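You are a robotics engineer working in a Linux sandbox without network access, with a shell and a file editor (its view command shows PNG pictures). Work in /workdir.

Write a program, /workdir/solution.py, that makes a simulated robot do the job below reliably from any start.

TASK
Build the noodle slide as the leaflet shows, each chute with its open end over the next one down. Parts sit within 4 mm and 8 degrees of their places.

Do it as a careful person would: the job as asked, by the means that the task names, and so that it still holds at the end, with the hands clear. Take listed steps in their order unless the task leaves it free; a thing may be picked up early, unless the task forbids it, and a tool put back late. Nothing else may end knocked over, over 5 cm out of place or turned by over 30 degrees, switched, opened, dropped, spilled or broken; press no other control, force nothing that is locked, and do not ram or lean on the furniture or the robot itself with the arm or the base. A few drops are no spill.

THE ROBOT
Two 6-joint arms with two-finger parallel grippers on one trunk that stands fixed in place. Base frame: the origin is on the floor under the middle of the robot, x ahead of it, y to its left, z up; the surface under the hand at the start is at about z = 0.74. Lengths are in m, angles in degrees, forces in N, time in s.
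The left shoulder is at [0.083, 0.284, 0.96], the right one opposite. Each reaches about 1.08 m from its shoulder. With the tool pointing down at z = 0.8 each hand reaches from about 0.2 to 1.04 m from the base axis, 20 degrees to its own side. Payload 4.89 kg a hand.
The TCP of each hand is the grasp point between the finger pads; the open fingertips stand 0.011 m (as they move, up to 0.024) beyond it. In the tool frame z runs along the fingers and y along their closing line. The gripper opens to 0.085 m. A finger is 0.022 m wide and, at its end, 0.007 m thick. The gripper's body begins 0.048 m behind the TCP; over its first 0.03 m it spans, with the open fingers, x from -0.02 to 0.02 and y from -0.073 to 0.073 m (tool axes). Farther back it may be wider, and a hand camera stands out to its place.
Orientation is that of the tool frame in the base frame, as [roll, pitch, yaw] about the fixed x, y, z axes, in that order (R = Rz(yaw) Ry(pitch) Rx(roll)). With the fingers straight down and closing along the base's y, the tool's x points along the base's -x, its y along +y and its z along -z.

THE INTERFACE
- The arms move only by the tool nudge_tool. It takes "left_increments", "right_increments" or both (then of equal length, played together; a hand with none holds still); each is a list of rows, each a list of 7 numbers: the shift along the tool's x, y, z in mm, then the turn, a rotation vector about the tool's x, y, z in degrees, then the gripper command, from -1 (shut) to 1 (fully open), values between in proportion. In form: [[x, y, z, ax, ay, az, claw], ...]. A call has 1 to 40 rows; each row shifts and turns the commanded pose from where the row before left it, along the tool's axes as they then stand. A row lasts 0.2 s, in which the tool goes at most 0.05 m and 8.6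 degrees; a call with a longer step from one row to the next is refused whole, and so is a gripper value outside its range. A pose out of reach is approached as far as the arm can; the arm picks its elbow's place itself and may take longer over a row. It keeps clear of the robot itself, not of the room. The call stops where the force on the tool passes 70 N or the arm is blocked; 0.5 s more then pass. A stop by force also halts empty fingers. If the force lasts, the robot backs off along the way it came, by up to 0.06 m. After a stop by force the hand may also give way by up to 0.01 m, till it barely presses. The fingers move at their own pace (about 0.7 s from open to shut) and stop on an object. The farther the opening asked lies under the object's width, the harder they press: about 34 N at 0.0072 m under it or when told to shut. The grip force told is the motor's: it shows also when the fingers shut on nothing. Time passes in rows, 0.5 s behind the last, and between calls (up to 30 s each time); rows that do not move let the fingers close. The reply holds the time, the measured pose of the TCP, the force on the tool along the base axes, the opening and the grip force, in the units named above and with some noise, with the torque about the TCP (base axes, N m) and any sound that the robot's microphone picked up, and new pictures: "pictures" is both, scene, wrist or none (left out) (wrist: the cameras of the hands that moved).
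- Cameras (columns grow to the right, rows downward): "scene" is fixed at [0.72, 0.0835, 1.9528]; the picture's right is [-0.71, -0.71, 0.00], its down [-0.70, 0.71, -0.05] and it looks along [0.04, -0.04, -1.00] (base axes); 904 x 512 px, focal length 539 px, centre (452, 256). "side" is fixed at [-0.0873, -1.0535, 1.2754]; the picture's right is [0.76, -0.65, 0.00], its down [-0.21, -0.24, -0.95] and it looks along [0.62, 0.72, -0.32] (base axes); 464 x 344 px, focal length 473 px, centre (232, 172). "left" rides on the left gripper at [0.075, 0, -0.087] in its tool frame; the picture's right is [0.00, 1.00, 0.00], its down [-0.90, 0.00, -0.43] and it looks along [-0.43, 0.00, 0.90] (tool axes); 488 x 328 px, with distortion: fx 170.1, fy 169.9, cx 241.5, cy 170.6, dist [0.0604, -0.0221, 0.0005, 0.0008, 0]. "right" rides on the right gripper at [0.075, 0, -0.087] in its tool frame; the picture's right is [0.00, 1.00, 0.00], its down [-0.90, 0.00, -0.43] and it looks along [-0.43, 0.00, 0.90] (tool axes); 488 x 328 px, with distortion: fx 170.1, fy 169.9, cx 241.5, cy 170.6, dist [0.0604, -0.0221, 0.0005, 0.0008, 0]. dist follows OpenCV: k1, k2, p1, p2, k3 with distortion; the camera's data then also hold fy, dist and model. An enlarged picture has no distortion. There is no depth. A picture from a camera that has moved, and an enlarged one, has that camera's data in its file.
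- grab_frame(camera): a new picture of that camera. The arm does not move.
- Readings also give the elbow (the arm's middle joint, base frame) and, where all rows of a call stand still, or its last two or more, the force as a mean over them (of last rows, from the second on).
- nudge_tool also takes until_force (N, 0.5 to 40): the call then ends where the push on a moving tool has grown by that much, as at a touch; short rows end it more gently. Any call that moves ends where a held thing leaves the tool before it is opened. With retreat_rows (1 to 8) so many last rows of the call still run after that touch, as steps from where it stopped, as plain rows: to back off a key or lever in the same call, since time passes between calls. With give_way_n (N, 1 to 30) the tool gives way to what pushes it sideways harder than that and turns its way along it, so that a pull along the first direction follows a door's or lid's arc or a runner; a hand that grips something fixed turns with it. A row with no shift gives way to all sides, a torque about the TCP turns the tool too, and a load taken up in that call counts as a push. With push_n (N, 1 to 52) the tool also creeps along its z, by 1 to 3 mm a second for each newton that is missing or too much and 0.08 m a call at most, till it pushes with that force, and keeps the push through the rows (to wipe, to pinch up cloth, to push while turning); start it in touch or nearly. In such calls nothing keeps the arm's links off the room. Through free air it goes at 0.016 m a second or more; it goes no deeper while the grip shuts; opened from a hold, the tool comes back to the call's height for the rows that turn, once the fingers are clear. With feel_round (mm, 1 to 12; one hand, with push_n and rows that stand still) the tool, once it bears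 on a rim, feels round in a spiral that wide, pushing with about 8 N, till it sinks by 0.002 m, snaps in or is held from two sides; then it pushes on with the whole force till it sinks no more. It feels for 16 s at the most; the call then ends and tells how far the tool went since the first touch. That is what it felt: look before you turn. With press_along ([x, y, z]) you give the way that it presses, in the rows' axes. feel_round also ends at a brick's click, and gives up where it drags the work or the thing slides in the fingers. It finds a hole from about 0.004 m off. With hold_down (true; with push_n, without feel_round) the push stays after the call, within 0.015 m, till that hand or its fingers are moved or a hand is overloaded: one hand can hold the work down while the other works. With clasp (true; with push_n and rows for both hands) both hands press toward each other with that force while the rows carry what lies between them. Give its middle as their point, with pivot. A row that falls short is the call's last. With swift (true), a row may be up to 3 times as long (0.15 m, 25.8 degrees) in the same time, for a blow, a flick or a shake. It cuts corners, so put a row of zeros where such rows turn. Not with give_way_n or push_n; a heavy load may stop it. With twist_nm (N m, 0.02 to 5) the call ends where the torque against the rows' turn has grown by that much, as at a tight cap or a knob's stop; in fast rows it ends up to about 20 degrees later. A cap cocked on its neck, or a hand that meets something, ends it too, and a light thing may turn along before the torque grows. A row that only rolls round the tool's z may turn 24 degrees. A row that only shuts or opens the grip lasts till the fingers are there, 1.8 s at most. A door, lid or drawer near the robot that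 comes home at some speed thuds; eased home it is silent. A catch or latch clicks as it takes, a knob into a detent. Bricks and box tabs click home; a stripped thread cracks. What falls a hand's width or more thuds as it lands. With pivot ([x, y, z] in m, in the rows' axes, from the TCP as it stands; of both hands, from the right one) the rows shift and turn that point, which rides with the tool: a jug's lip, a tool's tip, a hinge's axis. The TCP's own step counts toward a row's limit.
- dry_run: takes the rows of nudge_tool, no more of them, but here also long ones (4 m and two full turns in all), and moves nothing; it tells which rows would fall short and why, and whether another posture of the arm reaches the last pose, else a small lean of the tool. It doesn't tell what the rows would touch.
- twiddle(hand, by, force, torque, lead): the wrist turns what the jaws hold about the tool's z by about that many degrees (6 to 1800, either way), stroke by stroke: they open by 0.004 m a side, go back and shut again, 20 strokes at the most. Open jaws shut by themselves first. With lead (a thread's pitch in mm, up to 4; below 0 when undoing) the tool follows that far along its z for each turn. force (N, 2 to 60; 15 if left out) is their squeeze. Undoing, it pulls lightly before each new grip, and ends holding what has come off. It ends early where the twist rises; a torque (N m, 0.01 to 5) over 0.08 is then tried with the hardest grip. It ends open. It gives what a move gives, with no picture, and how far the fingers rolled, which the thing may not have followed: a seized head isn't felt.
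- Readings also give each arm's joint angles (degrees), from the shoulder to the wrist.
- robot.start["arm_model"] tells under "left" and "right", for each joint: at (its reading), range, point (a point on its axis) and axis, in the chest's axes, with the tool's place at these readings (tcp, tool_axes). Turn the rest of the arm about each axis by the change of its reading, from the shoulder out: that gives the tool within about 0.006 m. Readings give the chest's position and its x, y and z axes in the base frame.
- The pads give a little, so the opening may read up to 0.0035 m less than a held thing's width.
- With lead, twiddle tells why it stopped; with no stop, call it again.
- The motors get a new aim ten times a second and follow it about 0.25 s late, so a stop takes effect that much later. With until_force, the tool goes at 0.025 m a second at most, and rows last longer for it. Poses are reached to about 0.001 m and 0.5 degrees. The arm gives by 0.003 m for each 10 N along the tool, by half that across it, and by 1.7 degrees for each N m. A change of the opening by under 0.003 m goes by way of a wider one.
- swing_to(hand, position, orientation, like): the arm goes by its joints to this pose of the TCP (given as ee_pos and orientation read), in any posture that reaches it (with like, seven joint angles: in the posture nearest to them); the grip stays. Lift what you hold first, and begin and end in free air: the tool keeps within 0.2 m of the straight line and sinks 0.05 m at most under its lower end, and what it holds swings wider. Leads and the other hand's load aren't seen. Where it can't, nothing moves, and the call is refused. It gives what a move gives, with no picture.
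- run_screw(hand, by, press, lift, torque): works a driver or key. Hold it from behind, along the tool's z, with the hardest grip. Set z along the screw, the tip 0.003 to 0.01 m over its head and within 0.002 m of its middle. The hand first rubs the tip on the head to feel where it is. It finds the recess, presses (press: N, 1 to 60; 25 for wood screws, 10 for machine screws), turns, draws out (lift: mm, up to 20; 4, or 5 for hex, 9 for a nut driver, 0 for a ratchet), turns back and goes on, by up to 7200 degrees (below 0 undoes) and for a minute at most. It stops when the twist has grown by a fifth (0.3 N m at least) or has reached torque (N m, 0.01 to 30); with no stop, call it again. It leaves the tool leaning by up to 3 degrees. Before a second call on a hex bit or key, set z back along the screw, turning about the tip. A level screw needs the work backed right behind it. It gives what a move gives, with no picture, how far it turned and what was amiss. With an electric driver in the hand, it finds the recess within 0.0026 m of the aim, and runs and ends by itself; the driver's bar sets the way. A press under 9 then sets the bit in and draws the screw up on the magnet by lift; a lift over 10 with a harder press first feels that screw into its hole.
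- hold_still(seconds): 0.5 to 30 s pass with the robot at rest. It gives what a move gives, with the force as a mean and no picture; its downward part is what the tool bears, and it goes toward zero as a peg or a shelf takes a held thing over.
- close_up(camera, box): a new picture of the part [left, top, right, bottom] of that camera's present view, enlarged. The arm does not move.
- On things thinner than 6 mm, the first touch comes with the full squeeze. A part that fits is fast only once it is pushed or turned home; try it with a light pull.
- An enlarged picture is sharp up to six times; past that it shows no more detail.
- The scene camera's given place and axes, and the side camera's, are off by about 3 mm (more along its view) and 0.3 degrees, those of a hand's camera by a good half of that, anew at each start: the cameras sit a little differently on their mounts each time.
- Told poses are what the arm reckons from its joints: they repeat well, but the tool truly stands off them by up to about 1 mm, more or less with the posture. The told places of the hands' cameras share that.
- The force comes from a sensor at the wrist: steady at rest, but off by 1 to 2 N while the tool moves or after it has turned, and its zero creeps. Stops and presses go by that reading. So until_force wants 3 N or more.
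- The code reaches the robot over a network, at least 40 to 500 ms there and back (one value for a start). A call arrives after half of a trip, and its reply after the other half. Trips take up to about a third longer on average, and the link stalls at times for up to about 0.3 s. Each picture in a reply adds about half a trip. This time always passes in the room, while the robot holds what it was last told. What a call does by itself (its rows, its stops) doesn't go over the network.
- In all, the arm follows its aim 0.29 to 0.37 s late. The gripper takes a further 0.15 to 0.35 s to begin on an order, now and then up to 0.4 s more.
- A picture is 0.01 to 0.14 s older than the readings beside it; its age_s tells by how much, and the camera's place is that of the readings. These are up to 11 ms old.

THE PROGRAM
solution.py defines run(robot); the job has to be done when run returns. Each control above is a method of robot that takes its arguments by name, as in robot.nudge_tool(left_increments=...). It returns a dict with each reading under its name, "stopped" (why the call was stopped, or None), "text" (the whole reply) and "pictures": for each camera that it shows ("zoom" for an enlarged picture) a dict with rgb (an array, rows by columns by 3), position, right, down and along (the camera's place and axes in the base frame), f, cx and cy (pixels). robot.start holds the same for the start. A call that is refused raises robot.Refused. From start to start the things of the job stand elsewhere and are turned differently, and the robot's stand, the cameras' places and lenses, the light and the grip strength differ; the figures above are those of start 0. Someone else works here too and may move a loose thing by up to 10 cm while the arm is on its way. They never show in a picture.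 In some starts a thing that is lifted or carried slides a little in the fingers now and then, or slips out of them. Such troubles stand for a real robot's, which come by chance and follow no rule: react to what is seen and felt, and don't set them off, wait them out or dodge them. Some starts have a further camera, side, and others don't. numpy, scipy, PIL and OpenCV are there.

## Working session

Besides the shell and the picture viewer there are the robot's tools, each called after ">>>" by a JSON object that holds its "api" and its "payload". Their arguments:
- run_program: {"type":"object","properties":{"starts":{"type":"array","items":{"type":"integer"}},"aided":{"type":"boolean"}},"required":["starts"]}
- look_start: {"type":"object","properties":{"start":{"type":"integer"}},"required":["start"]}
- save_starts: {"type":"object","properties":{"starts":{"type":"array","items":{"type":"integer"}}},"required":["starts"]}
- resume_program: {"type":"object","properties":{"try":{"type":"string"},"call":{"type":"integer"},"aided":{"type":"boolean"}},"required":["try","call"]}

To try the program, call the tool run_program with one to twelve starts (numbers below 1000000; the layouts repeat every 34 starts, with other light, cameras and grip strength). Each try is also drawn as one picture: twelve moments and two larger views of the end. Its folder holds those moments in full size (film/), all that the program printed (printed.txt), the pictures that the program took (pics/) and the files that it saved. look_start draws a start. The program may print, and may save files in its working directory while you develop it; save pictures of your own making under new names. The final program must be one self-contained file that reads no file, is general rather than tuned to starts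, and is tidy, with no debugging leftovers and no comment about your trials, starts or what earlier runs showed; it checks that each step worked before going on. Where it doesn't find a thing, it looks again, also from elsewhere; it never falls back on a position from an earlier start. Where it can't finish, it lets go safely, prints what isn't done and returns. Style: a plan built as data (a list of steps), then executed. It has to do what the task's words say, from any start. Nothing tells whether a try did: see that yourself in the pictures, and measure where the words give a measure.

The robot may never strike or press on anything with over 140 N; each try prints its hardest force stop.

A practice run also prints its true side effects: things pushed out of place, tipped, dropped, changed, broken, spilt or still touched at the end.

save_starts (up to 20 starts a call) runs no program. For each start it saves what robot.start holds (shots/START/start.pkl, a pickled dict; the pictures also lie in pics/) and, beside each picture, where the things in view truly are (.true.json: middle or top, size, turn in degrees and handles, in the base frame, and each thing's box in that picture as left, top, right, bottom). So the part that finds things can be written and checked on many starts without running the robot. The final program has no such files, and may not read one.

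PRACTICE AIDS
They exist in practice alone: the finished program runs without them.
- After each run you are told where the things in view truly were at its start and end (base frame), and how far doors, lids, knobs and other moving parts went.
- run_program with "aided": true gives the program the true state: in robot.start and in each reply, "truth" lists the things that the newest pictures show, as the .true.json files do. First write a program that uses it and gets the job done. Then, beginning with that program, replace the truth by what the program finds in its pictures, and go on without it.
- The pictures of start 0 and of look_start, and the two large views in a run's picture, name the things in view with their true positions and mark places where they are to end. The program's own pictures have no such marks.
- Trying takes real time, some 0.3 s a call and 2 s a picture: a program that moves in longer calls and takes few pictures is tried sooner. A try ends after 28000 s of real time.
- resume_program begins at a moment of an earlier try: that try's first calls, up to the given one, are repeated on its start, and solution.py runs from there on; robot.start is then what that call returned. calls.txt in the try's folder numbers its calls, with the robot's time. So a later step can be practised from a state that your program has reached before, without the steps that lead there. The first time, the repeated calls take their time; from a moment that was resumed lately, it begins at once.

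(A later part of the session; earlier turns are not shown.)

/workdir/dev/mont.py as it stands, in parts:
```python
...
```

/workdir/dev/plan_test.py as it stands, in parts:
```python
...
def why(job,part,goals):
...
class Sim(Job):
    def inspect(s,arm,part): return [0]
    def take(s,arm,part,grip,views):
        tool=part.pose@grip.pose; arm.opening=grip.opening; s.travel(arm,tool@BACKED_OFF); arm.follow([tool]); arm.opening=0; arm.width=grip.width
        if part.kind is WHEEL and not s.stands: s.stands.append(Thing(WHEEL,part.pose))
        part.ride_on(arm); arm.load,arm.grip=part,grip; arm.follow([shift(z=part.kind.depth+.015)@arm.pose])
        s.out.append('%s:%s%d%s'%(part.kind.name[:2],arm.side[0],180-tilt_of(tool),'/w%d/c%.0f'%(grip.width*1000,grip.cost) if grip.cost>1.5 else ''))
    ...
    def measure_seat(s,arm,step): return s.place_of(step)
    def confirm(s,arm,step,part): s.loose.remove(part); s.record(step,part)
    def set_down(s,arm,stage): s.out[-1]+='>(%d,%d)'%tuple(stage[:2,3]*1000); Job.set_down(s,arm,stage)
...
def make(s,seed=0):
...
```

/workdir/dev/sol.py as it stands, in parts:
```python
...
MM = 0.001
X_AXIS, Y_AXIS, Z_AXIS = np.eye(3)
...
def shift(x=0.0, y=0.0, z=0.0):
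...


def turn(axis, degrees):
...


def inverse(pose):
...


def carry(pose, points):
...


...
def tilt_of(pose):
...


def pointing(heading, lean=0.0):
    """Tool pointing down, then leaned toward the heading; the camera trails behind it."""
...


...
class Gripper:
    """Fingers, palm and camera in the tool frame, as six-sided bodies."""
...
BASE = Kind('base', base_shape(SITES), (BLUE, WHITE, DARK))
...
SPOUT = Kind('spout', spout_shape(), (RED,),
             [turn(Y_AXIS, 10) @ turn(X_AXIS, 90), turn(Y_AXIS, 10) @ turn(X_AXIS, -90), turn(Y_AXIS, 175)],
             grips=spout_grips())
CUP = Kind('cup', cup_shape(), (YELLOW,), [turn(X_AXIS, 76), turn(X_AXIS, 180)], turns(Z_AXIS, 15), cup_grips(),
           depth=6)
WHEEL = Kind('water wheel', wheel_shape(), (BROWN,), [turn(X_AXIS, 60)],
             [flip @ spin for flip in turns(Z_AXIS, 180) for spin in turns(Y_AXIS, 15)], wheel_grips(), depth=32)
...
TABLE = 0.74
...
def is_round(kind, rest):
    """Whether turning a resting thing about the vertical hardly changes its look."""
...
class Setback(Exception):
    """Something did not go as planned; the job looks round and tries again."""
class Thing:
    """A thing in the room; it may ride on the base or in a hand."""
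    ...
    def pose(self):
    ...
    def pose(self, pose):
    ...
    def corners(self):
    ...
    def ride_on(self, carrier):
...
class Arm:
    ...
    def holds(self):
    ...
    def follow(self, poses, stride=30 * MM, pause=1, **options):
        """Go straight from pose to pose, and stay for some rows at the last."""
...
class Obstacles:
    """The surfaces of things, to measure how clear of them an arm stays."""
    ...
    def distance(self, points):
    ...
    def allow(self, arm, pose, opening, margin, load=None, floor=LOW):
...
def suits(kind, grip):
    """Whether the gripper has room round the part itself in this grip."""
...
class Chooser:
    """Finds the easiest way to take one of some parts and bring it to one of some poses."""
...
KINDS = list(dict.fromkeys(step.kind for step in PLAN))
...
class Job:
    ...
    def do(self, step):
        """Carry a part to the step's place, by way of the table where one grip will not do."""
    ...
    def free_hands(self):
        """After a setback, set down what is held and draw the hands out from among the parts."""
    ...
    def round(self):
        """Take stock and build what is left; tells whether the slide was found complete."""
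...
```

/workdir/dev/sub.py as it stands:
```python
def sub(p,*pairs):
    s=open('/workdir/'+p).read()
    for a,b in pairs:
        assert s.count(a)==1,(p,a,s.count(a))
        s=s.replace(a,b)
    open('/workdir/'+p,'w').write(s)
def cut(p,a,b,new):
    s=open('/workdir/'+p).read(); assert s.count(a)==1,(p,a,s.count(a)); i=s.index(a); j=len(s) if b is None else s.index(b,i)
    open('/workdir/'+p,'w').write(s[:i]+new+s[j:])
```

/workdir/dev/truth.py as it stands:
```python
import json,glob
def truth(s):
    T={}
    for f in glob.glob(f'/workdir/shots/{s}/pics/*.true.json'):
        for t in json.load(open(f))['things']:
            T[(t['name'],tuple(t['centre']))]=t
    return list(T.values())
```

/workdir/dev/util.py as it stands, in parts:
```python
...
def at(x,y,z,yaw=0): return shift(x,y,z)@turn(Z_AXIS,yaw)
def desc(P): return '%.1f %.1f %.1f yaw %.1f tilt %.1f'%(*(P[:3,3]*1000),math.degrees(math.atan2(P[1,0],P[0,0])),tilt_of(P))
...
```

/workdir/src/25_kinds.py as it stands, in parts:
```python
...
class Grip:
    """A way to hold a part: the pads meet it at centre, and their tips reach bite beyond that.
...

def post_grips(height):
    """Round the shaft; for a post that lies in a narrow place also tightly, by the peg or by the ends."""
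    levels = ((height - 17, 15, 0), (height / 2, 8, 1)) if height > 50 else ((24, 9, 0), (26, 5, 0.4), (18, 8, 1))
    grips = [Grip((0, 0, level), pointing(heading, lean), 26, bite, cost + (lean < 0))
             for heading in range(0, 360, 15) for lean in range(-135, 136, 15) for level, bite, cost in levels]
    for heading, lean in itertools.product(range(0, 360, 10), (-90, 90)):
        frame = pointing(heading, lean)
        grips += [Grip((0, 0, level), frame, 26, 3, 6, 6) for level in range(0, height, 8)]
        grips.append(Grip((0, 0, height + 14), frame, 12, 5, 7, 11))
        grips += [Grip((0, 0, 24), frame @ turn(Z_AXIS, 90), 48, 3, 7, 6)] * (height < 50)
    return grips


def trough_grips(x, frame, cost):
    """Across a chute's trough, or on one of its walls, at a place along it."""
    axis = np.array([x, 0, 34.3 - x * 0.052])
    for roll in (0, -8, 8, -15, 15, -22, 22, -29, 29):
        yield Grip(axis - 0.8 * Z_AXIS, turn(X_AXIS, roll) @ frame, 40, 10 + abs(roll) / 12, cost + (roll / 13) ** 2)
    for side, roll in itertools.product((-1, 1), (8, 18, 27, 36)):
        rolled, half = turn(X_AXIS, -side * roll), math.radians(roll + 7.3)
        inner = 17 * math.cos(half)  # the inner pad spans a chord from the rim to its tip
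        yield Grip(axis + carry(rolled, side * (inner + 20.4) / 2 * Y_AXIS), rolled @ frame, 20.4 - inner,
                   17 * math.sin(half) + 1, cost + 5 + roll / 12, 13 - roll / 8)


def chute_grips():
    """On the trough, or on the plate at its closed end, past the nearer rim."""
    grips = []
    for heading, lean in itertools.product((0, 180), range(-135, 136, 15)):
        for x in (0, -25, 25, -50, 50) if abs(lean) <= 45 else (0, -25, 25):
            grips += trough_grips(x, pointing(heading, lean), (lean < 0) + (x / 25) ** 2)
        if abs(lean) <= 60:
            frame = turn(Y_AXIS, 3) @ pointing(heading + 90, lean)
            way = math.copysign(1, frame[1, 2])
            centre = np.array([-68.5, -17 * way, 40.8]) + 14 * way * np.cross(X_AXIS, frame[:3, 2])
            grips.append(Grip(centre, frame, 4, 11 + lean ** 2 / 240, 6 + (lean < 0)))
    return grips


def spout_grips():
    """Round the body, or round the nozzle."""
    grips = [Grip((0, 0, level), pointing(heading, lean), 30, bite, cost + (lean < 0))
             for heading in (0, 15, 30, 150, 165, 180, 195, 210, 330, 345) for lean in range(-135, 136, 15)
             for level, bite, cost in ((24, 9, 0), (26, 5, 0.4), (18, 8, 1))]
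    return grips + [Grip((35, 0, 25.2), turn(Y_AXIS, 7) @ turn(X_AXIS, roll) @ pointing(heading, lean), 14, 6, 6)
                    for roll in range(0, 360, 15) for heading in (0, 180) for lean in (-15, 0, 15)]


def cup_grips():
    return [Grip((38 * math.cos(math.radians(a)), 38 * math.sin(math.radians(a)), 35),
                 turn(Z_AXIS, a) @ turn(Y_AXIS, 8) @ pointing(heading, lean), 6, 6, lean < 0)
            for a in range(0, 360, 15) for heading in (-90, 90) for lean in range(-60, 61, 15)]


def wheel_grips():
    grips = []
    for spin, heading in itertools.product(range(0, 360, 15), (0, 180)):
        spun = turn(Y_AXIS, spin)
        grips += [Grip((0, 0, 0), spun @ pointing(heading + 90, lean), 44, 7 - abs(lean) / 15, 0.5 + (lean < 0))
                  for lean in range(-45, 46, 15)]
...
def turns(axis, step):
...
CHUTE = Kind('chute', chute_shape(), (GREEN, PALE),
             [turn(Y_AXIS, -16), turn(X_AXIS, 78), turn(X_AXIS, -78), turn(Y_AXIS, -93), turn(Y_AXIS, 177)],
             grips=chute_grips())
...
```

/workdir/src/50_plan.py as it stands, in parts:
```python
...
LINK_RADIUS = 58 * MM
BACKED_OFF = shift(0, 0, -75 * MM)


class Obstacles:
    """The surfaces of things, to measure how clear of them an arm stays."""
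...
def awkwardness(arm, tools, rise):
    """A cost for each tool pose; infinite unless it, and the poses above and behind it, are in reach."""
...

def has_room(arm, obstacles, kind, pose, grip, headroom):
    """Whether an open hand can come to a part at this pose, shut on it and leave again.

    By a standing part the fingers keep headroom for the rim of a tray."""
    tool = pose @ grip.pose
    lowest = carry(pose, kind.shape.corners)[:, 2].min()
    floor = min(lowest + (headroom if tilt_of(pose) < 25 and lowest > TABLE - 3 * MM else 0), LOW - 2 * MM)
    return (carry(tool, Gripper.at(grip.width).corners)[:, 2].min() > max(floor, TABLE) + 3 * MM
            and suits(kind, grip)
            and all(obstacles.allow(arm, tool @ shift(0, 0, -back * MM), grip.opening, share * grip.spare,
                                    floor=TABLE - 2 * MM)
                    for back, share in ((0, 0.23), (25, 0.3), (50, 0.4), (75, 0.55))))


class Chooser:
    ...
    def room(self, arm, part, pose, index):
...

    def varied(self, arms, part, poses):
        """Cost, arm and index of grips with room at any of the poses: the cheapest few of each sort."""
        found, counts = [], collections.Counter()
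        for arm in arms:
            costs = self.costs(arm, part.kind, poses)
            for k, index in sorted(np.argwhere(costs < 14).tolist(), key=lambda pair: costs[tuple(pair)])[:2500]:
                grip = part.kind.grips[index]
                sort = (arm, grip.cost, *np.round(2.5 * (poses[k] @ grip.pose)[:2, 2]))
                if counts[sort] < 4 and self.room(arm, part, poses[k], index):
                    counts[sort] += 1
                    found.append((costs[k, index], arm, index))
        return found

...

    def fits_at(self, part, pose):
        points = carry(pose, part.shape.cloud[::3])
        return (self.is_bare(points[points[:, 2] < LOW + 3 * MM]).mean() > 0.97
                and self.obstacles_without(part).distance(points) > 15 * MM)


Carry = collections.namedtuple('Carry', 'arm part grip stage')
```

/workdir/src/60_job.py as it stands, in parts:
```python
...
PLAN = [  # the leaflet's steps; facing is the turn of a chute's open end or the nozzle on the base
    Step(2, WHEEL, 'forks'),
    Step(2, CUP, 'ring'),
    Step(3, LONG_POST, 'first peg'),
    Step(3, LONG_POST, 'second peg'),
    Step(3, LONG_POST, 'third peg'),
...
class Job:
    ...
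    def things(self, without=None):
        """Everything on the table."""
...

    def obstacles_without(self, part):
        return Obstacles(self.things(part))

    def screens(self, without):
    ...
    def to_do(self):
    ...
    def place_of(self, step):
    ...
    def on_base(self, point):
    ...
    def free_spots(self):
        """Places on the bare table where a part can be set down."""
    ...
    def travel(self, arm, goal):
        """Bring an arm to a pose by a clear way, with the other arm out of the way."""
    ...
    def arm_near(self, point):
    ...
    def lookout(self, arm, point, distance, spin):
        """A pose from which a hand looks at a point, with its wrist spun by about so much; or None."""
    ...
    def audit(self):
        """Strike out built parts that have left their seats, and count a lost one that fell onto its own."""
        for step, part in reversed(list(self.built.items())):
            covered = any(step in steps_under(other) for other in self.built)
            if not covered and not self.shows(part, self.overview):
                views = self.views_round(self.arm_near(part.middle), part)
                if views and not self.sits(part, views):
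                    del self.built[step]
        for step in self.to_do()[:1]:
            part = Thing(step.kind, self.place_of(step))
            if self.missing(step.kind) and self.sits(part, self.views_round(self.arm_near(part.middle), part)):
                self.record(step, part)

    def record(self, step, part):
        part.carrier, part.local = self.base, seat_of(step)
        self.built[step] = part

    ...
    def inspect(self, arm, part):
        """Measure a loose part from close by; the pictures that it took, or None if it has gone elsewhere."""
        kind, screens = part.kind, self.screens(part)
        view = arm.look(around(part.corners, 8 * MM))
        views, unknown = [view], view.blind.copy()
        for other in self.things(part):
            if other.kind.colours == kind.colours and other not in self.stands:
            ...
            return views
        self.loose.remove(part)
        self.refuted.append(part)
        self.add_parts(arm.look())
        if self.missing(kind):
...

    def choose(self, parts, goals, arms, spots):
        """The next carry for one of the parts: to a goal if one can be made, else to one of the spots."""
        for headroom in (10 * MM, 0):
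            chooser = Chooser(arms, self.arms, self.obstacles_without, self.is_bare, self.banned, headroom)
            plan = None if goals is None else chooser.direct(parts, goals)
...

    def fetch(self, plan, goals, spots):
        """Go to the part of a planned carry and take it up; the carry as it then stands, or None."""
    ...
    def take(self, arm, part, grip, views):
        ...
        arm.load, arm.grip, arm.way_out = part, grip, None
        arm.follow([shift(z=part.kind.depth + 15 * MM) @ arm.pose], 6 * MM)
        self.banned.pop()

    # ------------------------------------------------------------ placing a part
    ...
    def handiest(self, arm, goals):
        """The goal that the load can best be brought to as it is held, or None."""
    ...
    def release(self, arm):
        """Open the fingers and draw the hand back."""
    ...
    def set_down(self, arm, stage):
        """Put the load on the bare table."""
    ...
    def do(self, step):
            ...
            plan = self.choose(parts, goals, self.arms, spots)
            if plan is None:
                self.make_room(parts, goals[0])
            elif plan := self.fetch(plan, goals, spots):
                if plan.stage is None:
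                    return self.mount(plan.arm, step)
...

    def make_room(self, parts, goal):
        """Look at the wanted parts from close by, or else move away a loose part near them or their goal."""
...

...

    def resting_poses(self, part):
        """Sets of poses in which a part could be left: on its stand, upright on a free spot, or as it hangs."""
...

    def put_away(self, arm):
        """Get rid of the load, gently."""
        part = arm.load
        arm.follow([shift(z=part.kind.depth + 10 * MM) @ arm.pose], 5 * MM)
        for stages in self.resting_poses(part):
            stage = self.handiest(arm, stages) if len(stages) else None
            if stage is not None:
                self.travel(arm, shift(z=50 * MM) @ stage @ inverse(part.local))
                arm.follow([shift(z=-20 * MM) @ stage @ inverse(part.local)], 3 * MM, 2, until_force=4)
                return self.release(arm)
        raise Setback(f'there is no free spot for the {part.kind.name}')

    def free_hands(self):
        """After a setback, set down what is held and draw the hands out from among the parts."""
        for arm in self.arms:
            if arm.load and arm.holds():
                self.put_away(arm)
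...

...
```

```bash
cd /workdir && cp -r src /tmp/src_before_recovery && cat > dev/t.py <<'EOF'
from util import *
def slants(kind,rest):
    out=[]
    for g in kind.grips:
        T=rest@g.pose; s=180-tilt_of(T)
        ok=s<70 and carry(T,Gripper.at(g.width).corners)[:,2].min()>.003 and carry(T,Gripper.at(g.opening).corners)[:,2].min()>.001
        out.append(s if ok and suits(kind,g) else (-s if ok else np.nan))
    return np.array(out)
for k in KINDS:
    S=[slants(k,r) for r in k.rests]
    print(k.name,len(k.grips),[(round(tilt_of(r)),int((s>=0).sum())) for r,s in zip(k.rests,S)])
    for i,j in itertools.combinations(range(len(S)),2):
        both=np.nonzero((S[i]>=0)&(S[j]>=0))[0]; self_=np.nonzero((S[i]<0)&(S[j]<0))[0]
        f=lambda b:sorted({(round(k.grips[n].width*1000),round(abs(S[i][n])),round(abs(S[j][n]))) for n in b})[:10]
        print('   ',i,j,len(both),f(both),'| self',f(self_)[:5])
EOF
python3 dev/t.py
```

```text
water wheel 384 [(0, 58), (60, 37)]
    0 1 21 [(44, 0, 60), (44, 15, 45), (44, 15, 61), (44, 21, 46), (44, 30, 30), (44, 33, 32), (44, 45, 15), (44, 47, 17)] | self []
cup 432 [(0, 240), (76, 72), (180, 0)]
    0 1 72 [(6, 8, 68), (6, 8, 69), (6, 17, 59), (6, 17, 60), (6, 17, 61), (6, 17, 62), (6, 17, 64), (6, 17, 65), (6, 17, 67), (6, 17, 69)] | self [(6, 46, 31), (6, 46, 36), (6, 46, 44), (6, 46, 53), (6, 46, 64)]
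    0 2 0 [] | self []
    1 2 0 [] | self []
long post 1632 [(0, 262), (90, 106)]
    0 1 0 [] | self []
short post 1872 [(0, 576), (90, 104)]
    0 1 1 [(26, 60, 30)] | self []
chute 2432 [(0, 674), (16, 609), (78, 47), (78, 51), (93, 125), (177, 0)]
    0 1 609 [(4, 8, 18), (4, 15, 20), (4, 17, 8), (4, 17, 32), (4, 30, 32), (4, 31, 16), (4, 31, 47), (4, 45, 46), (4, 46, 30), (5, 18, 24)] | self [(4, 3, 13), (4, 31, 16), (4, 31, 47), (4, 46, 30), (4, 46, 61)]
    0 2 47 [(4, 15, 63), (4, 30, 48), (4, 45, 33), (5, 18, 60), (5, 23, 61), (5, 35, 64), (6, 27, 51), (6, 39, 57), (8, 39, 44)] | self [(4, 60, 18), (5, 23, 61), (5, 35, 64), (6, 31, 53), (6, 39, 57)]
    0 3 51 [(4, 15, 63), (4, 30, 48), (4, 45, 33), (5, 18, 60), (5, 23, 61), (5, 35, 64), (6, 27, 51), (6, 31, 53), (6, 39, 57), (8, 36, 42)] | self [(4, 60, 18), (5, 23, 61), (5, 35, 64), (6, 31, 53), (6, 39, 57)]
    0 4 125 [(4, 31, 63), (4, 46, 48), (5, 35, 63), (6, 39, 63), (40, 30, 63), (40, 31, 63), (40, 33, 63), (40, 37, 63), (40, 41, 63), (40, 45, 48)] | self [(4, 31, 63), (4, 46, 48), (4, 60, 33), (5, 35, 63), (5, 48, 48)]
    0 5 0 [] | self []
    1 2 43 [(4, 20, 63), (4, 32, 48), (4, 46, 33), (5, 17, 61), (5, 22, 64), (5, 24, 60), (5, 36, 61), (6, 28, 57), (6, 31, 51)] | self [(4, 61, 18), (5, 17, 61), (5, 22, 64), (5, 36, 61), (5, 49, 64)]
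    1 3 47 [(4, 20, 63), (4, 32, 48), (4, 46, 33), (5, 17, 61), (5, 22, 64), (5, 24, 60), (5, 36, 61), (5, 49, 64), (6, 26, 53), (6, 31, 51)] | self [(4, 61, 18), (5, 17, 61), (5, 22, 64), (5, 36, 61), (5, 49, 64)]
    1 4 120 [(4, 16, 63), (4, 30, 48), (5, 22, 63), (6, 28, 63), (40, 14, 63), (40, 16, 63), (40, 20, 63), (40, 25, 63), (40, 29, 48), (40, 30, 48)] | self [(4, 16, 63), (4, 30, 48), (4, 44, 33), (4, 59, 18), (5, 22, 63)]
    1 5 0 [] | self []
    2 3 0 [] | self []
    2 4 7 [(5, 64, 63), (6, 57, 63)] | self [(5, 64, 63), (6, 57, 63), (6, 64, 48), (8, 50, 62), (8, 58, 47)]
    2 5 0 [] | self []
    3 4 3 [(5, 64, 63), (6, 57, 63)] | self [(5, 64, 63), (6, 57, 63), (6, 64, 48), (8, 50, 62), (8, 58, 47)]
    3 5 0 [] | self []
    4 5 0 [] | self []
spout 714 [(0, 252), (90, 0), (90, 0), (175, 26)]
    0 1 0 [] | self []
    0 2 0 [] | self []
    0 3 0 [] | self []
    1 2 0 [] | self []
    1 3 0 [] | self []
    2 3 0 [] | self []
```

```bash
cd /workdir/dev && cat > e.py <<'EOF'
from sub import *
cut('src/25_kinds.py','def post_grips','def trough_grips','''def post_grips(height):
    """Round the shaft; for a post that lies, aslant with the pads' corners, and in a narrow place
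    also tightly, by the peg or by the ends."""
    levels = ((height - 17, 15, 0), (height / 2, 8, 1)) if height > 50 else ((24, 9, 0), (26, 5, 0.4), (18, 8, 1))
    grips = [Grip((0, 0, level), pointing(heading, lean), 26, bite, cost + (lean < 0))
             for heading in range(0, 360, 15) for lean in range(-135, 136, 15) for level, bite, cost in levels]
    grips += [Grip((0, 0, height / 2 + 4), pointing(heading, side * lean), 26, bite, 3 + (side < 0))
              for heading in range(0, 360, 6) for side in (-1, 1) for lean, bite in ((30, -1.5), (45, 1.5), (60, 4))]
    for heading, lean in itertools.product(range(0, 360, 10), (-90, 90)):
        frame = pointing(heading, lean)
        grips += [Grip((0, 0, level), frame, 26, 3, 6, 6) for level in range(0, height, 8)]
        grips.append(Grip((0, 0, height + 14), frame, 12, 5, 7, 11))
        grips += [Grip((0, 0, 24), frame @ turn(Z_AXIS, 90), 48, 3, 7, 6)] * (height < 50)
    return grips


''')
cut('src/25_kinds.py','def chute_grips','def cup_grips','''def chute_grips():
    """On the trough, or on the plate at its closed end, past the nearer rim; for one that has
    fallen over also across that plate, or round the foot."""
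    grips = []
    for heading, lean in itertools.product((0, 180), range(-135, 136, 15)):
        for x in (0, -25, 25, -50, 50) if abs(lean) <= 45 else (0, -25, 25):
            grips += trough_grips(x, pointing(heading, lean), (lean < 0) + (x / 25) ** 2)
        if abs(lean) <= 60:
            frame = turn(Y_AXIS, 3) @ pointing(heading + 90, lean)
            way = math.copysign(1, frame[1, 2])
            centre = np.array([-68.5, -17 * way, 40.8]) + 14 * way * np.cross(X_AXIS, frame[:3, 2])
            grips.append(Grip(centre, frame, 4, 11 + lean ** 2 / 240, 6 + (lean < 0)))
            grips += [Grip((-63, 0, 28.6), turn(Y_AXIS, 3) @ turn(X_AXIS, roll) @ pointing(heading, lean), 23.3, 7, 7)
                      for roll in (-90, 90)]
    for heading, lean in itertools.product(range(0, 360, 15), (-150, -135, -120, 120, 135, 150, 180)):
        frame = pointing(heading, lean)
        leading = 11 * np.sign(frame[2, 0].round(3)) * frame[:3, 0]  # the pads' corner reaches up the foot
        grips.append(Grip(9.5 * Z_AXIS - leading, frame, 26.4, 0, 6))
    return grips


def spout_grips():
    """Round the body or the nozzle; for a spout that lies, under the nozzle."""
    grips = [Grip((0, 0, level), pointing(heading, lean), 30, bite, cost + (lean < 0))
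             for heading in (0, 15, 30, 150, 165, 180, 195, 210, 330, 345) for lean in range(-135, 136, 15)
             for level, bite, cost in ((24, 9, 0), (26, 5, 0.4), (18, 8, 1))]
    grips += [Grip((0, 0, level), pointing(heading, lean), 30, bite, 6 - level / 4 + (lean < 0))
              for heading in (70, 80, 90, 100, 110, 250, 260, 270, 280, 290) for lean in range(-135, 136, 15)
              for level, bite in ((0, 3), (4, 3), (7, 3), (7, 7)) if abs(lean) >= 30]
    return grips + [Grip((35, 0, 25.2), turn(Y_AXIS, 7) @ turn(X_AXIS, roll) @ pointing(heading, lean), 14, 6, 6)
                    for roll in range(0, 360, 15) for heading in (0, 180) for lean in (-15, 0, 15)]


''')
EOF
python3 e.py && cd .. && python3 dev/t.py | grep -A30 "^long" | cut -c1-260
```

```text
long post 1992 [(0, 622), (90, 111)]
    0 1 5 [(26, 30, 60), (26, 45, 45), (26, 60, 30)] | self []
short post 2232 [(0, 876), (90, 109)]
    0 1 5 [(26, 30, 60), (26, 45, 45), (26, 60, 30)] | self []
chute 2636 [(0, 674), (16, 609), (78, 58), (78, 62), (93, 175), (177, 157)]
    0 1 609 [(4, 8, 18), (4, 15, 20), (4, 17, 8), (4, 17, 32), (4, 30, 32), (4, 31, 16), (4, 31, 47), (4, 45, 46), (4, 46, 30), (5, 18, 24)] | self [(4, 3, 13), (4, 31, 16), (4, 31, 47), (4, 46, 30), (4, 46, 61)]
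    0 2 47 [(4, 15, 63), (4, 30, 48), (4, 45, 33), (5, 18, 60), (5, 23, 61), (5, 35, 64), (6, 27, 51), (6, 39, 57), (8, 39, 44)] | self [(4, 60, 18), (5, 23, 61), (5, 35, 64), (6, 31, 53), (6, 39, 57)]
    0 3 51 [(4, 15, 63), (4, 30, 48), (4, 45, 33), (5, 18, 60), (5, 23, 61), (5, 35, 64), (6, 27, 51), (6, 31, 53), (6, 39, 57), (8, 36, 42)] | self [(4, 60, 18), (5, 23, 61), (5, 35, 64), (6, 31, 53), (6, 39, 57)]
    0 4 125 [(4, 31, 63), (4, 46, 48), (5, 35, 63), (6, 39, 63), (40, 30, 63), (40, 31, 63), (40, 33, 63), (40, 37, 63), (40, 41, 63), (40, 45, 48)] | self [(4, 31, 63), (4, 46, 48), (4, 60, 33), (5, 35, 63), (5, 48, 48)]
    0 5 0 [] | self []
    1 2 43 [(4, 20, 63), (4, 32, 48), (4, 46, 33), (5, 17, 61), (5, 22, 64), (5, 24, 60), (5, 36, 61), (6, 28, 57), (6, 31, 51)] | self [(4, 61, 18), (5, 17, 61), (5, 22, 64), (5, 36, 61), (5, 49, 64)]
    1 3 47 [(4, 20, 63), (4, 32, 48), (4, 46, 33), (5, 17, 61), (5, 22, 64), (5, 24, 60), (5, 36, 61), (5, 49, 64), (6, 26, 53), (6, 31, 51)] | self [(4, 61, 18), (5, 17, 61), (5, 22, 64), (5, 36, 61), (5, 49, 64)]
    1 4 120 [(4, 16, 63), (4, 30, 48), (5, 22, 63), (6, 28, 63), (40, 14, 63), (40, 16, 63), (40, 20, 63), (40, 25, 63), (40, 29, 48), (40, 30, 48)] | self [(4, 16, 63), (4, 30, 48), (4, 44, 33), (4, 59, 18), (5, 22, 63)]
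    1 5 0 [] | self []
    2 3 0 [] | self []
    2 4 7 [(5, 64, 63), (6, 57, 63)] | self [(5, 64, 63), (6, 57, 63), (6, 64, 48), (8, 50, 62), (8, 58, 47)]
    2 5 0 [] | self []
    3 4 3 [(5, 64, 63), (6, 57, 63)] | self [(5, 64, 63), (6, 57, 63), (6, 64, 48), (8, 50, 62), (8, 58, 47)]
    3 5 0 [] | self []
    4 5 41 [(26, 27, 63), (26, 31, 63), (26, 39, 63), (26, 42, 48), (26, 44, 48), (26, 50, 48), (26, 50, 62), (26, 57, 33), (26, 58, 33), (26, 58, 47)] | self []
spout 1354 [(0, 252), (90, 88), (90, 86), (175, 134)]
    0 1 0 [] | self []
    0 2 0 [] | self []
    0 3 0 [] | self []
    1 2 0 [] | self []
    1 3 19 [(30, 30, 59), (30, 31, 58), (30, 31, 60), (30, 45, 44)] | self [(30, 30, 59)]
    2 3 19 [(30, 30, 59), (30, 31, 58), (30, 31, 60), (30, 45, 44)] | self [(30, 30, 59)]
```

```bash
cd /workdir/dev && cat > e.py <<'EOF'
from sub import *
cut('src/25_kinds.py','''    for heading, lean in itertools.product(range(0, 360, 15), (-150''','''    return grips


def spout''','''    for heading, side in itertools.product(range(0, 360, 15), (-1, 1)):
        grips += [Grip((0, 0, 1), pointing(heading, side * lean), 26.4, bite, 6 + (side < 0))
                  for lean, bite in ((120, 2), (135, 3), (150, 4), (180, 9))]
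''')
cut('src/50_plan.py','def has_room','    """Whether an open','''def upset(pose):
    """0 for a part that stands, 1 for one on its side, 2 for one upside down."""
    return round(tilt_of(pose) / 90)


def slant_costs(kind, rest):
    """A cost for each grip on a part that rests so; infinite where the hand would meet the table."""
    slants = np.degrees(np.arccos(np.clip(-(rest @ kind.grip_poses)[:, 2, 2], -1, 1)))
    clear = [slant < 70 and carry(rest @ grip.pose, Gripper.at(grip.width).corners)[:, 2].min() > 3 * MM
             and suits(kind, grip) for slant, grip in zip(slants, kind.grips)]
    return np.where(clear, (slants / 35) ** 2, np.inf)


def ways_to_rest(part):
    """How a part may be set down: upright, or else no more upset than it is, a round one with the same side up."""
    upright, *others = part.kind.rests
    yield upright
    for rest in sorted(others, key=upset):
        if 0 < upset(rest) <= upset(part.pose) and (part.kind is not CHUTE or abs(rest[2, 0]) < 0.5):
            roll = math.degrees(math.atan2(*rest[2, 1::-1]) - math.atan2(*part.pose[2, 1::-1]))
            yield rest @ turn(Z_AXIS, roll * is_round(part.kind, upright))


def has_room(arm, obstacles, kind, pose, grip, headroom):
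''')
cut('src/50_plan.py','    def varied','    def fits_at','''    def varied(self, arms, part, poses, extra=0.0):
        """Cost, arm and index of grips with room at any of the poses: the cheapest few of each sort."""
        found, counts = [], collections.Counter()
        for arm in arms:
            costs = self.costs(arm, part.kind, poses)
            totals = costs + extra
            for k, index in sorted(np.argwhere(totals < 16).tolist(), key=lambda pair: totals[tuple(pair)])[:2500]:
                grip = part.kind.grips[index]
                sort = (arm, grip.cost, *np.round(2.5 * (poses[k] @ grip.pose)[:2, 2]))
                if counts[sort] < 4 and self.room(arm, part, poses[k], index):
                    counts[sort] += 1
                    found.append((costs[k, index], arm, index))
        return found

    def takes(self, part, extra=0.0):
        return self.varied(self.takers, part, part.pose[None], extra)

    def is_handy(self, part):
        """Whether a part can be taken with ease, in several ways."""
        return sum(cost < 5 for cost, _, _ in self.takes(part)) >= 6

    def onward(self, part, rest, goals):
        """The grips that bring a part from a rest to a goal, or to a rest in which it is less upset."""
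        kind, here = part.kind, slant_costs(part.kind, rest)
        found = [] if goals is None else self.varied(self.arms, part, goals, here)
        for better in (r for r in ways_to_rest(part) if upset(r) < upset(rest)):
            costs = slant_costs(kind, better) + kind.grip_costs / 2 + 2
            found += [(costs[index], arm, index) for arm in self.arms for index in np.argsort(costs + here)[:16]
                      if np.isfinite(costs + here)[index]]
        return found

    def relayed(self, part, goals, spots):
        """A carry to a free spot, from where the part can go on to a goal (if any) or at least lies in the open."""
        kind, rise = part.kind, part.kind.depth + 15 * MM
        toward = (part.pose if goals is None else goals[0])[:3, 3]
        spots = sorted(spots, key=lambda spot: math.dist(spot, toward))[:200]
        for rest in ways_to_rest(part) if spots else ():
            legs = [self.takes(part, slant_costs(kind, rest))]
            if legs[0] and goals is not None:
                legs.append(self.onward(part, rest, goals))
            if not all(legs):
                continue
            centred = shift(*-carry(rest, kind.shape.middle)[:2]) @ rest
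            stages = np.array([shift(*spot) @ spin @ centred for spot in spots for spin in turns(Z_AXIS, 15)])
            costs = [np.array([cost + awkwardness(arm, stages @ kind.grip_poses[index], rise)
                               for cost, arm, index in leg]) for leg in legs]
            totals = sum(c.min(0) for c in costs) + np.linalg.norm(stages[:, :3, 3] - toward, axis=1) * 2
            totals += 0.7 * totals.reshape(len(spots), -1).argsort().argsort().ravel()  # try many spots, not many spins
            fitting = (k for k in np.argsort(totals) if np.isfinite(totals[k]) and self.fits_at(part, stages[k]))
            for k in itertools.islice(fitting, 300):
                picks = [next((leg[i] for i in np.argsort(c[:, k])[:25]
                               if np.isfinite(c[i, k]) and self.room(leg[i][1], part, stages[k], leg[i][2])), None)
                         for leg, c in zip(legs, costs)]
                if all(picks):
                    return Carry(picks[0][1], part, kind.grips[picks[0][2]], stages[k])
        return None

''')
sub('src/50_plan.py',("""

Carry = collections.namedtuple('Carry', 'arm part grip stage')
""",""),("""BACKED_OFF = shift(0, 0, -75 * MM)
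""","""BACKED_OFF = shift(0, 0, -75 * MM)

Carry = collections.namedtuple('Carry', 'arm part grip stage')  # stage is a pose on the table, None for the goal
"""))
EOF
python3 e.py && cd .. && python3 dev/t.py | grep -A30 "^chute" | grep " 5 " | cut -c1-200; tail -c 300 src/50_plan.py
```

```text
    0 5 0 [] | self []
    1 5 0 [] | self []
    2 5 1 [(26, 57, 45)] | self [(26, 42, 60)]
    3 5 1 [(26, 57, 45)] | self [(26, 42, 60)]
    4 5 41 [(26, 27, 63), (26, 31, 63), (26, 39, 63), (26, 42, 48), (26, 44, 48), (26, 50, 48), (26, 50, 62), (26, 57, 33), (26, 58, 33), (26, 58, 47)] | self []
ind.grips[picks[0][2]], stages[k])
        return None

    def fits_at(self, part, pose):
        points = carry(pose, part.shape.cloud[::3])
        return (self.is_bare(points[points[:, 2] < LOW + 3 * MM]).mean() > 0.97
                and self.obstacles_without(part).distance(points) > 15 * MM)
```

```bash
cd /workdir/dev && cat > e.py <<'EOF'
from sub import *
sub('src/60_job.py',
("""    def obstacles_without(self, part):
        return Obstacles(self.things(part))
""","""    def curtains(self):
        \"\"\"Copies of the built chutes that fill the room under them, out of which nothing can be lifted.\"\"\"
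        return [Thing(CHUTE, shift(z=-drop) @ part.pose) for part in self.built.values() if part.kind is CHUTE
                for drop in np.arange(0.03, part.pose[2, 3] - TABLE, 0.03)]

    def is_roofed(self, part):
        return Obstacles(self.curtains()).distance(carry(part.pose, part.shape.cloud)) < 3 * MM

    def obstacles_without(self, part):
        return Obstacles(self.things(part) + self.curtains())

    def is_reachable(self, part, obstacles):
        return bool(Chooser(self.arms, self.arms, lambda _: obstacles, self.is_bare, headroom=0).takes(part))
"""),
("""        for headroom in (10 * MM, 0):
""","""        parts = [part for part in parts if not self.is_roofed(part)]
        for headroom in (10 * MM, 0):
"""),
("""        arm.follow([shift(z=part.kind.depth + 15 * MM) @ arm.pose], 6 * MM)
        self.banned.pop()
""","""        self.lift(arm)
        self.banned.pop()

    def lift(self, arm):
        \"\"\"Raise the load straight up, off its seat and out from among what stands close round it.\"\"\"
        obstacles, part = Obstacles(self.things()), arm.load
        poses = [shift(z=part.kind.depth + rise * MM) @ arm.pose for rise in range(15, 200, 10)]
        clear = (pose for pose in poses if obstacles.allow(arm, pose, arm.width, 6 * MM, part))
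        if arm.follow([next(clear, poses[0])], 5 * MM, until_force=20):
            raise Setback(f'the {part.kind.name} is caught on something')
"""),
("""            if plan is None:
                self.make_room(parts, goals[0])
            elif plan := self.fetch(plan, goals, spots):
""","""            if plan is None and not self.make_room(parts, Thing(step.kind, goals[0])):
                raise Setback(f'no grip is free on a {step.kind.name}')
            if plan and (plan := self.fetch(plan, goals, spots)):
"""))
cut('src/60_job.py','    def make_room','    def resting_poses','''    def make_room(self, parts, *places):
        """Look at wanted parts from close by, or else move away a loose part that is near them or the places;
        tells whether either was done."""
        for part in [part for part in parts if not part.inspected]:
            arm = self.arm_near(part.middle)
            pose = self.lookout(arm, part.middle, 0.09, 0)
            if pose is not None:
                self.travel(arm, pose)
                self.inspect(arm, part)
                return True
        wanted = np.concatenate([thing.corners for thing in (*parts, *places)])
        gaps = {part: Obstacles([part]).distance(wanted) for part in self.loose if part not in parts}
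        return any(self.move_aside(part) for part in sorted(gaps, key=gaps.get) if gaps[part] < 0.07)

    def take_down(self, part):
        """Take off the part that was built last, if the slide shuts in a loose one; tells whether it was done."""
        fixed = [thing for thing in self.things(part) if not thing.kind.grips or thing.kind is WHEEL]
        if not self.built or not self.is_reachable(part, Obstacles(fixed)):
            return False
        step, top = self.built.popitem()
        top.ride_on(None)
        self.loose.append(top)
        moved = self.move_aside(top)
        if not moved and top in self.loose:
            self.record(step, top)
        return moved

    def whole_slide(self):
        """What is fixed or built, with the parts that are still to come."""
        standing = [thing for thing in self.things() if thing not in self.loose + self.stands]
        return Obstacles(standing + [Thing(step.kind, self.place_of(step)) for step in self.to_do()[:-1]])

    def clear_round_slide(self):
        """Move out the loose parts that lie on the base or that the growing slide would shut in."""
        slide = self.whole_slide()
        chooser = Chooser(self.arms, self.arms, lambda _: slide, self.is_bare)
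        for part in [part for part in self.loose if part.kind is not WHEEL]:
            if self.on_base(part.middle) or not chooser.is_handy(part):
                self.dig_out(part)

    def dig_out(self, part):
        """Move a part aside, after whatever shuts it in."""
        for _ in PLAN:
            if self.move_aside(part) or part not in self.loose:
                return
            shut_in = self.is_roofed(part) or not self.is_reachable(part, self.obstacles_without(part))
            if not (shut_in and (self.make_room([part]) or self.take_down(part))):
                return

    def move_aside(self, part):
        """Put a part on an open spot; tells whether a way was found to do so."""
        spots = self.free_spots()
        room = np.minimum(self.whole_slide().tree.query(spots)[0] - 0.03, Obstacles(self.loose).tree.query(spots)[0])
        spots = spots[room >= min(0.06, np.percentile(room, 80))] if len(spots) else spots
        for _ in range(3):
            plan = part in self.loose and part.kind is not WHEEL and self.choose([part], None, self.arms, spots)
            if not plan:
                break
            if plan := self.fetch(plan, None, spots):
                self.set_down(plan.arm, plan.stage)
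                return True
        return False

''')
cut('src/60_job.py','    def put_away','    def free_hands','''    def put_away(self, arm):
        """Get rid of the load gently: on a free spot if it can be brought to one, else where it is."""
        part = arm.load
        try:
            self.lift(arm)
            stages = (self.handiest(arm, poses) for poses in self.resting_poses(part) if len(poses))
            for stage in itertools.islice((stage for stage in stages if stage is not None), 1):
                self.travel(arm, shift(z=50 * MM) @ stage @ inverse(part.local))
        except Setback as setback:
            if not arm.holds():
                raise
            print('Setback:', setback)
        arm.follow([shift(z=TABLE - 20 * MM - part.corners[:, 2].min()) @ arm.pose], 3 * MM, 2, until_force=4)
        self.release(arm)

''')
sub('src/60_job.py',("""        self.loose.remove(part)
        self.record(step, part)
""","""        self.record(step, part)
"""),
("""    def record(self, step, part):
""","""    def record(self, step, part):
        self.loose = [other for other in self.loose if other is not part]
"""))
sub('dev/plan_test.py',("s.loose.remove(part); s.record","s.record"),
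("def inspect(s,arm,part): return [0]","def inspect(s,arm,part): part.inspected=True; return [0]"),
("arm.follow([shift(z=part.kind.depth+.015)@arm.pose])","s.lift(arm)"))
EOF
python3 e.py && cd .. && (time python3 dev/plan_test.py 0 1 2 3 4 5 6 7 8 9 > /tmp/a.txt 2>&1 & python3 dev/plan_test.py 10 11 12 13 14 15 16 17 18 19 > /tmp/b.txt 2>&1; wait); cat /tmp/a.txt /tmp/b.txt
```

```text
0 ok 19s | ch:r33/w40/c2 sp:l0>(739,108)
1 ok 18s |
2 ok 26s | ch:r16>(673,-101) sp:r0>(685,179)
3 ok 21s lo:l15>(980,515) ch:r45/w4/c6>(944,-424) | ch:r16/w4/c6 ch:l30/w40/c2 sp:r0>(695,179)
4 ok 16s |
5 ok 18s | ch:r19/w40/c5 sp:r0>(700,181)
6 ok 18s | ch:r33/w40/c2 sp:r0>(720,74)
7 ok 23s lo:l15>(920,485) | sp:r0>(675,89)
8 ok 18s ch:r27/w6/c8>(949,-581) |
9 ok 22s | ch:r30>(676,-125)
10 ok 19s |
11 ok 17s | ch:r30/w4/c7
12 ok 16s |
13 ok 16s |
14 ok 17s | ch:r45/w4/c7 sp:r30>(709,183)
15 ok 23s | sh:l30>(750,-179) sp:r0>(744,-51)
16 ok 17s ch:r45/w4/c6>(953,-517) |
17 ok 24s | ch:r30>(689,-206)
18 ok 18s lo:l30>(845,430) |
19 ok 16s |
real	3m21.544s
user	3m19.935s
sys	0m0.221s
```

```bash
cd /workdir && cat > dev/drop_test.py <<'EOF'
from plan_test import *
def dropped(n,only=None,onbase=None):
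    R=np.random.default_rng(n); job=make(n%20,0)
    k=R.choice([i for i,s in enumerate(PLAN) if only is None or s.kind.name.startswith(only)])
    for step in PLAN[:k]:
        c=[p for p in job.loose if p.kind is step.kind]; p=c[R.integers(len(c))]
        if p.kind is WHEEL: job.stands.append(Thing(WHEEL,p.pose))
        job.record(step,p)
    step=PLAN[k]; c=[p for p in job.loose if p.kind is step.kind]; p=c[R.integers(len(c))]; a=p.pose[:3,3].copy(); b=job.place_of(step)[:3,3]
    if p.kind is WHEEL: job.stands.append(Thing(WHEEL,p.pose))
    O=Obstacles([t for t in job.things(p)]); rests=p.kind.rests
    w={CHUTE:[0,.2,.3,.3,0,.2],SPOUT:[.1,.4,.4,.1],CUP:[.5,.5,0]}.get(p.kind,[.1,.9])
    r=rests[R.choice(len(rests),p=w)]
    for _ in range(3000):
        q=a+(b-a)*R.uniform(0,1)+R.normal(0,.05,3); rr=r@turn(Z_AXIS,R.uniform(0,360)) if p.kind.height else r
        on=job.on_base(q); p.pose=at(q[0],q[1],TABLE+(.016 if on else .001),R.uniform(0,360))@shift(*-carry(rr,p.shape.middle)[:2])@rr
        if onbase is not None and on!=onbase: continue
        P=carry(p.pose,p.shape.cloud); P=P[P[:,2]>p.corners[:,2].min()+.005]; l=carry(inverse(job.leaflet.pose),P)
        if O.distance(P)>.0035 and P[:,0].min()>job.table[0,0] and not ((l[:,0]>0)&(abs(l[:,1])<.22)).any() and (on or not any(job.on_base(x) for x in P[::20])): return job,p,k
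    return None,None,None
def go(n,only=None,onbase=None):
    job,p,k=dropped(n,only,onbase)
    if not job: return
    tag='%d k%d %s %s %s'%(n,k,p.kind.name,desc(p.pose),'BASE(%d,%d)'%tuple(carry(inverse(job.base.pose),p.middle)[:2]*1000) if job.on_base(p.middle) else '')
    t0=time.time(); errs=[]
    for rnd in range(3):
        try:
            job.free_hands(); job.clear_round_slide(); job.out.append('|')
            for step in job.to_do():
                job.do(step)
                if p not in job.loose and len(job.built)>k: break
            break
        except Setback as e: errs.append(str(e))
    odd=[o for o in job.out if '/' in o or '>' in o or o=='|' or int(o[4:])>45]
    print('FAIL' if len(errs)==3 else 'ok  ',tag,'%.0fs'%(time.time()-t0),errs[:2] or '',' '.join(odd)[:230],flush=True)
    if len(errs)==3 and os.environ.get('WHY'): why(job,p,job.place_of(job.to_do()[0])@p.kind.twins)
if __name__=='__main__':
    only=sys.argv[1] if sys.argv[1]!='-' else None; ob={'b':True,'t':False,'-':None}[sys.argv[2]]
    for n in eval(sys.argv[3]): go(n,only,ob)
EOF
(time timeout 550 python3 dev/drop_test.py - t "range(0,16)" > /tmp/a.txt 2>&1 & timeout 550 python3 dev/drop_test.py - t "range(16,32)" > /tmp/b.txt 2>&1; wait); cat /tmp/a.txt /tmp/b.txt
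```

```text
ok   0 k13 chute 893.8 -263.1 754.9 yaw 174.9 tilt 78.0  4s  ch:r33/w4/c6>(689,-201) | ch:l33/w40/c5
ok   1 k7 long post 722.0 58.3 754.7 yaw -88.7 tilt 90.0  4s  | lo:r45/w26/c3
ok   2 k13 chute 1021.7 -318.2 744.6 yaw 54.0 tilt 16.0  9s  | ch:r17>(673,-101)
ok   3 k12 chute 793.8 -106.2 754.9 yaw 0.5 tilt 78.0  8s  ch:r45/w4/c6>(944,-424) | ch:r33/w4/c6>(663,178)
ok   4 k11 chute 751.6 -250.8 754.9 yaw -13.5 tilt 78.0  9s  | ch:r33/w4/c6>(671,-15)
ok   5 k10 short post 933.2 305.3 741.0 yaw 85.2 tilt 0.0  3s  |
ok   6 k7 long post 826.4 492.5 754.7 yaw 67.1 tilt 90.0  6s  | lo:l0>(735,-9) lo:r45/w26/c3
ok   7 k15 spout 694.7 -319.6 741.0 yaw -1.6 tilt 0.0  1s  |
ok   8 k11 chute 932.1 -347.4 754.9 yaw -31.9 tilt 78.0  3s  ch:r59/w5/c6>(728,-596) ch:r27/w6/c8>(949,-581) |
ok   9 k6 short post 679.4 -57.7 754.7 yaw 33.3 tilt 90.0  9s  | sh:r45/w26/c3
ok   10 k12 chute 803.5 -357.2 744.6 yaw 157.6 tilt 16.0  14s  | ch:r7>(681,-240)
ok   11 k2 long post 782.8 301.6 754.7 yaw 46.7 tilt 90.0  13s  | lo:l4>(716,-73) lo:l45/w26/c3
ok   12 k9 short post 767.0 266.5 754.7 yaw 1.0 tilt 90.0  4s  | sh:l45/w26/c3
ok   13 k14 chute 812.6 -202.5 754.9 yaw -67.1 tilt 78.0  2s  ch:r12/w23/c7>(855,-410) | ch:r61/w5/c8
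ok   14 k2 long post 835.5 438.6 754.7 yaw 85.0 tilt 90.0  11s  | lo:l45/w26/c4
ok   15 k14 chute 712.9 -177.2 754.9 yaw -56.2 tilt 78.0  3s  | ch:r12/w23/c7>(816,-620) ch:r59/w5/c6
ok   16 k8 long post 887.7 106.5 754.7 yaw -124.2 tilt 90.0  6s  lo:l0/w26/c6>(839,129) ch:r45/w4/c6>(953,-517) | lo:l30/w26/c3
ok   17 k11 chute 680.6 -269.8 754.9 yaw 91.5 tilt 78.0  9s  | ch:r33/w4/c6>(666,-100)
ok   18 k14 chute 756.5 -359.1 754.9 yaw 6.1 tilt 78.0  1s  | ch:r50/w6/c7
ok   19 k9 short post 799.9 272.6 754.7 yaw -85.8 tilt 90.0  5s  |
ok   20 k14 chute 890.8 -298.9 744.6 yaw -67.2 tilt 16.0  2s  |
ok   21 k4 long post 746.5 -31.8 754.7 yaw 94.1 tilt 90.0  8s  | lo:l45/w26/c3
ok   22 k12 chute 963.4 -163.0 777.9 yaw 106.9 tilt 177.0  5s  | ch:r21/w40/c4 ch:r45/w26/c7>(707,-115) ch:l59/w5/c6
ok   23 k0 water wheel 924.6 -206.9 763.3 yaw 125.7 tilt 60.0  10s  lo:l15>(980,515) ch:r27/w6/c8>(944,-424) |
ok   24 k6 short post 750.8 153.2 754.7 yaw -103.6 tilt 90.0  8s  | sh:r45/w26/c3
ok   25 k8 long post 969.1 229.2 741.0 yaw -2.7 tilt 0.0  5s  |
ok   26 k13 chute 875.0 -256.6 754.9 yaw 141.4 tilt 78.0  3s  ch:r33/w4/c6>(668,-93) | ch:r33/w40/c2
ok   27 k0 water wheel 861.9 -373.8 763.3 yaw 65.5 tilt 60.0  13s  lo:l15>(920,485) |
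ok   28 k10 short post 704.7 22.5 741.0 yaw -171.2 tilt 0.0  4s  ch:r27/w6/c8>(949,-581) |
ok   29 k14 chute 752.9 -318.3 754.9 yaw -8.5 tilt 78.0  6s  | ch:r33/w4/c6>(676,-125)
ok   30 k1 cup 1009.5 116.0 741.0 yaw 117.5 tilt 0.0  10s  |
FAIL 31 k8 long post 1128.9 266.4 754.7 yaw 32.5 tilt 90.0  15s ['no grip is free on a long post', 'no grip is free on a long post'] | | |
real	1m44.630s
user	1m41.831s
sys	0m0.239s
```

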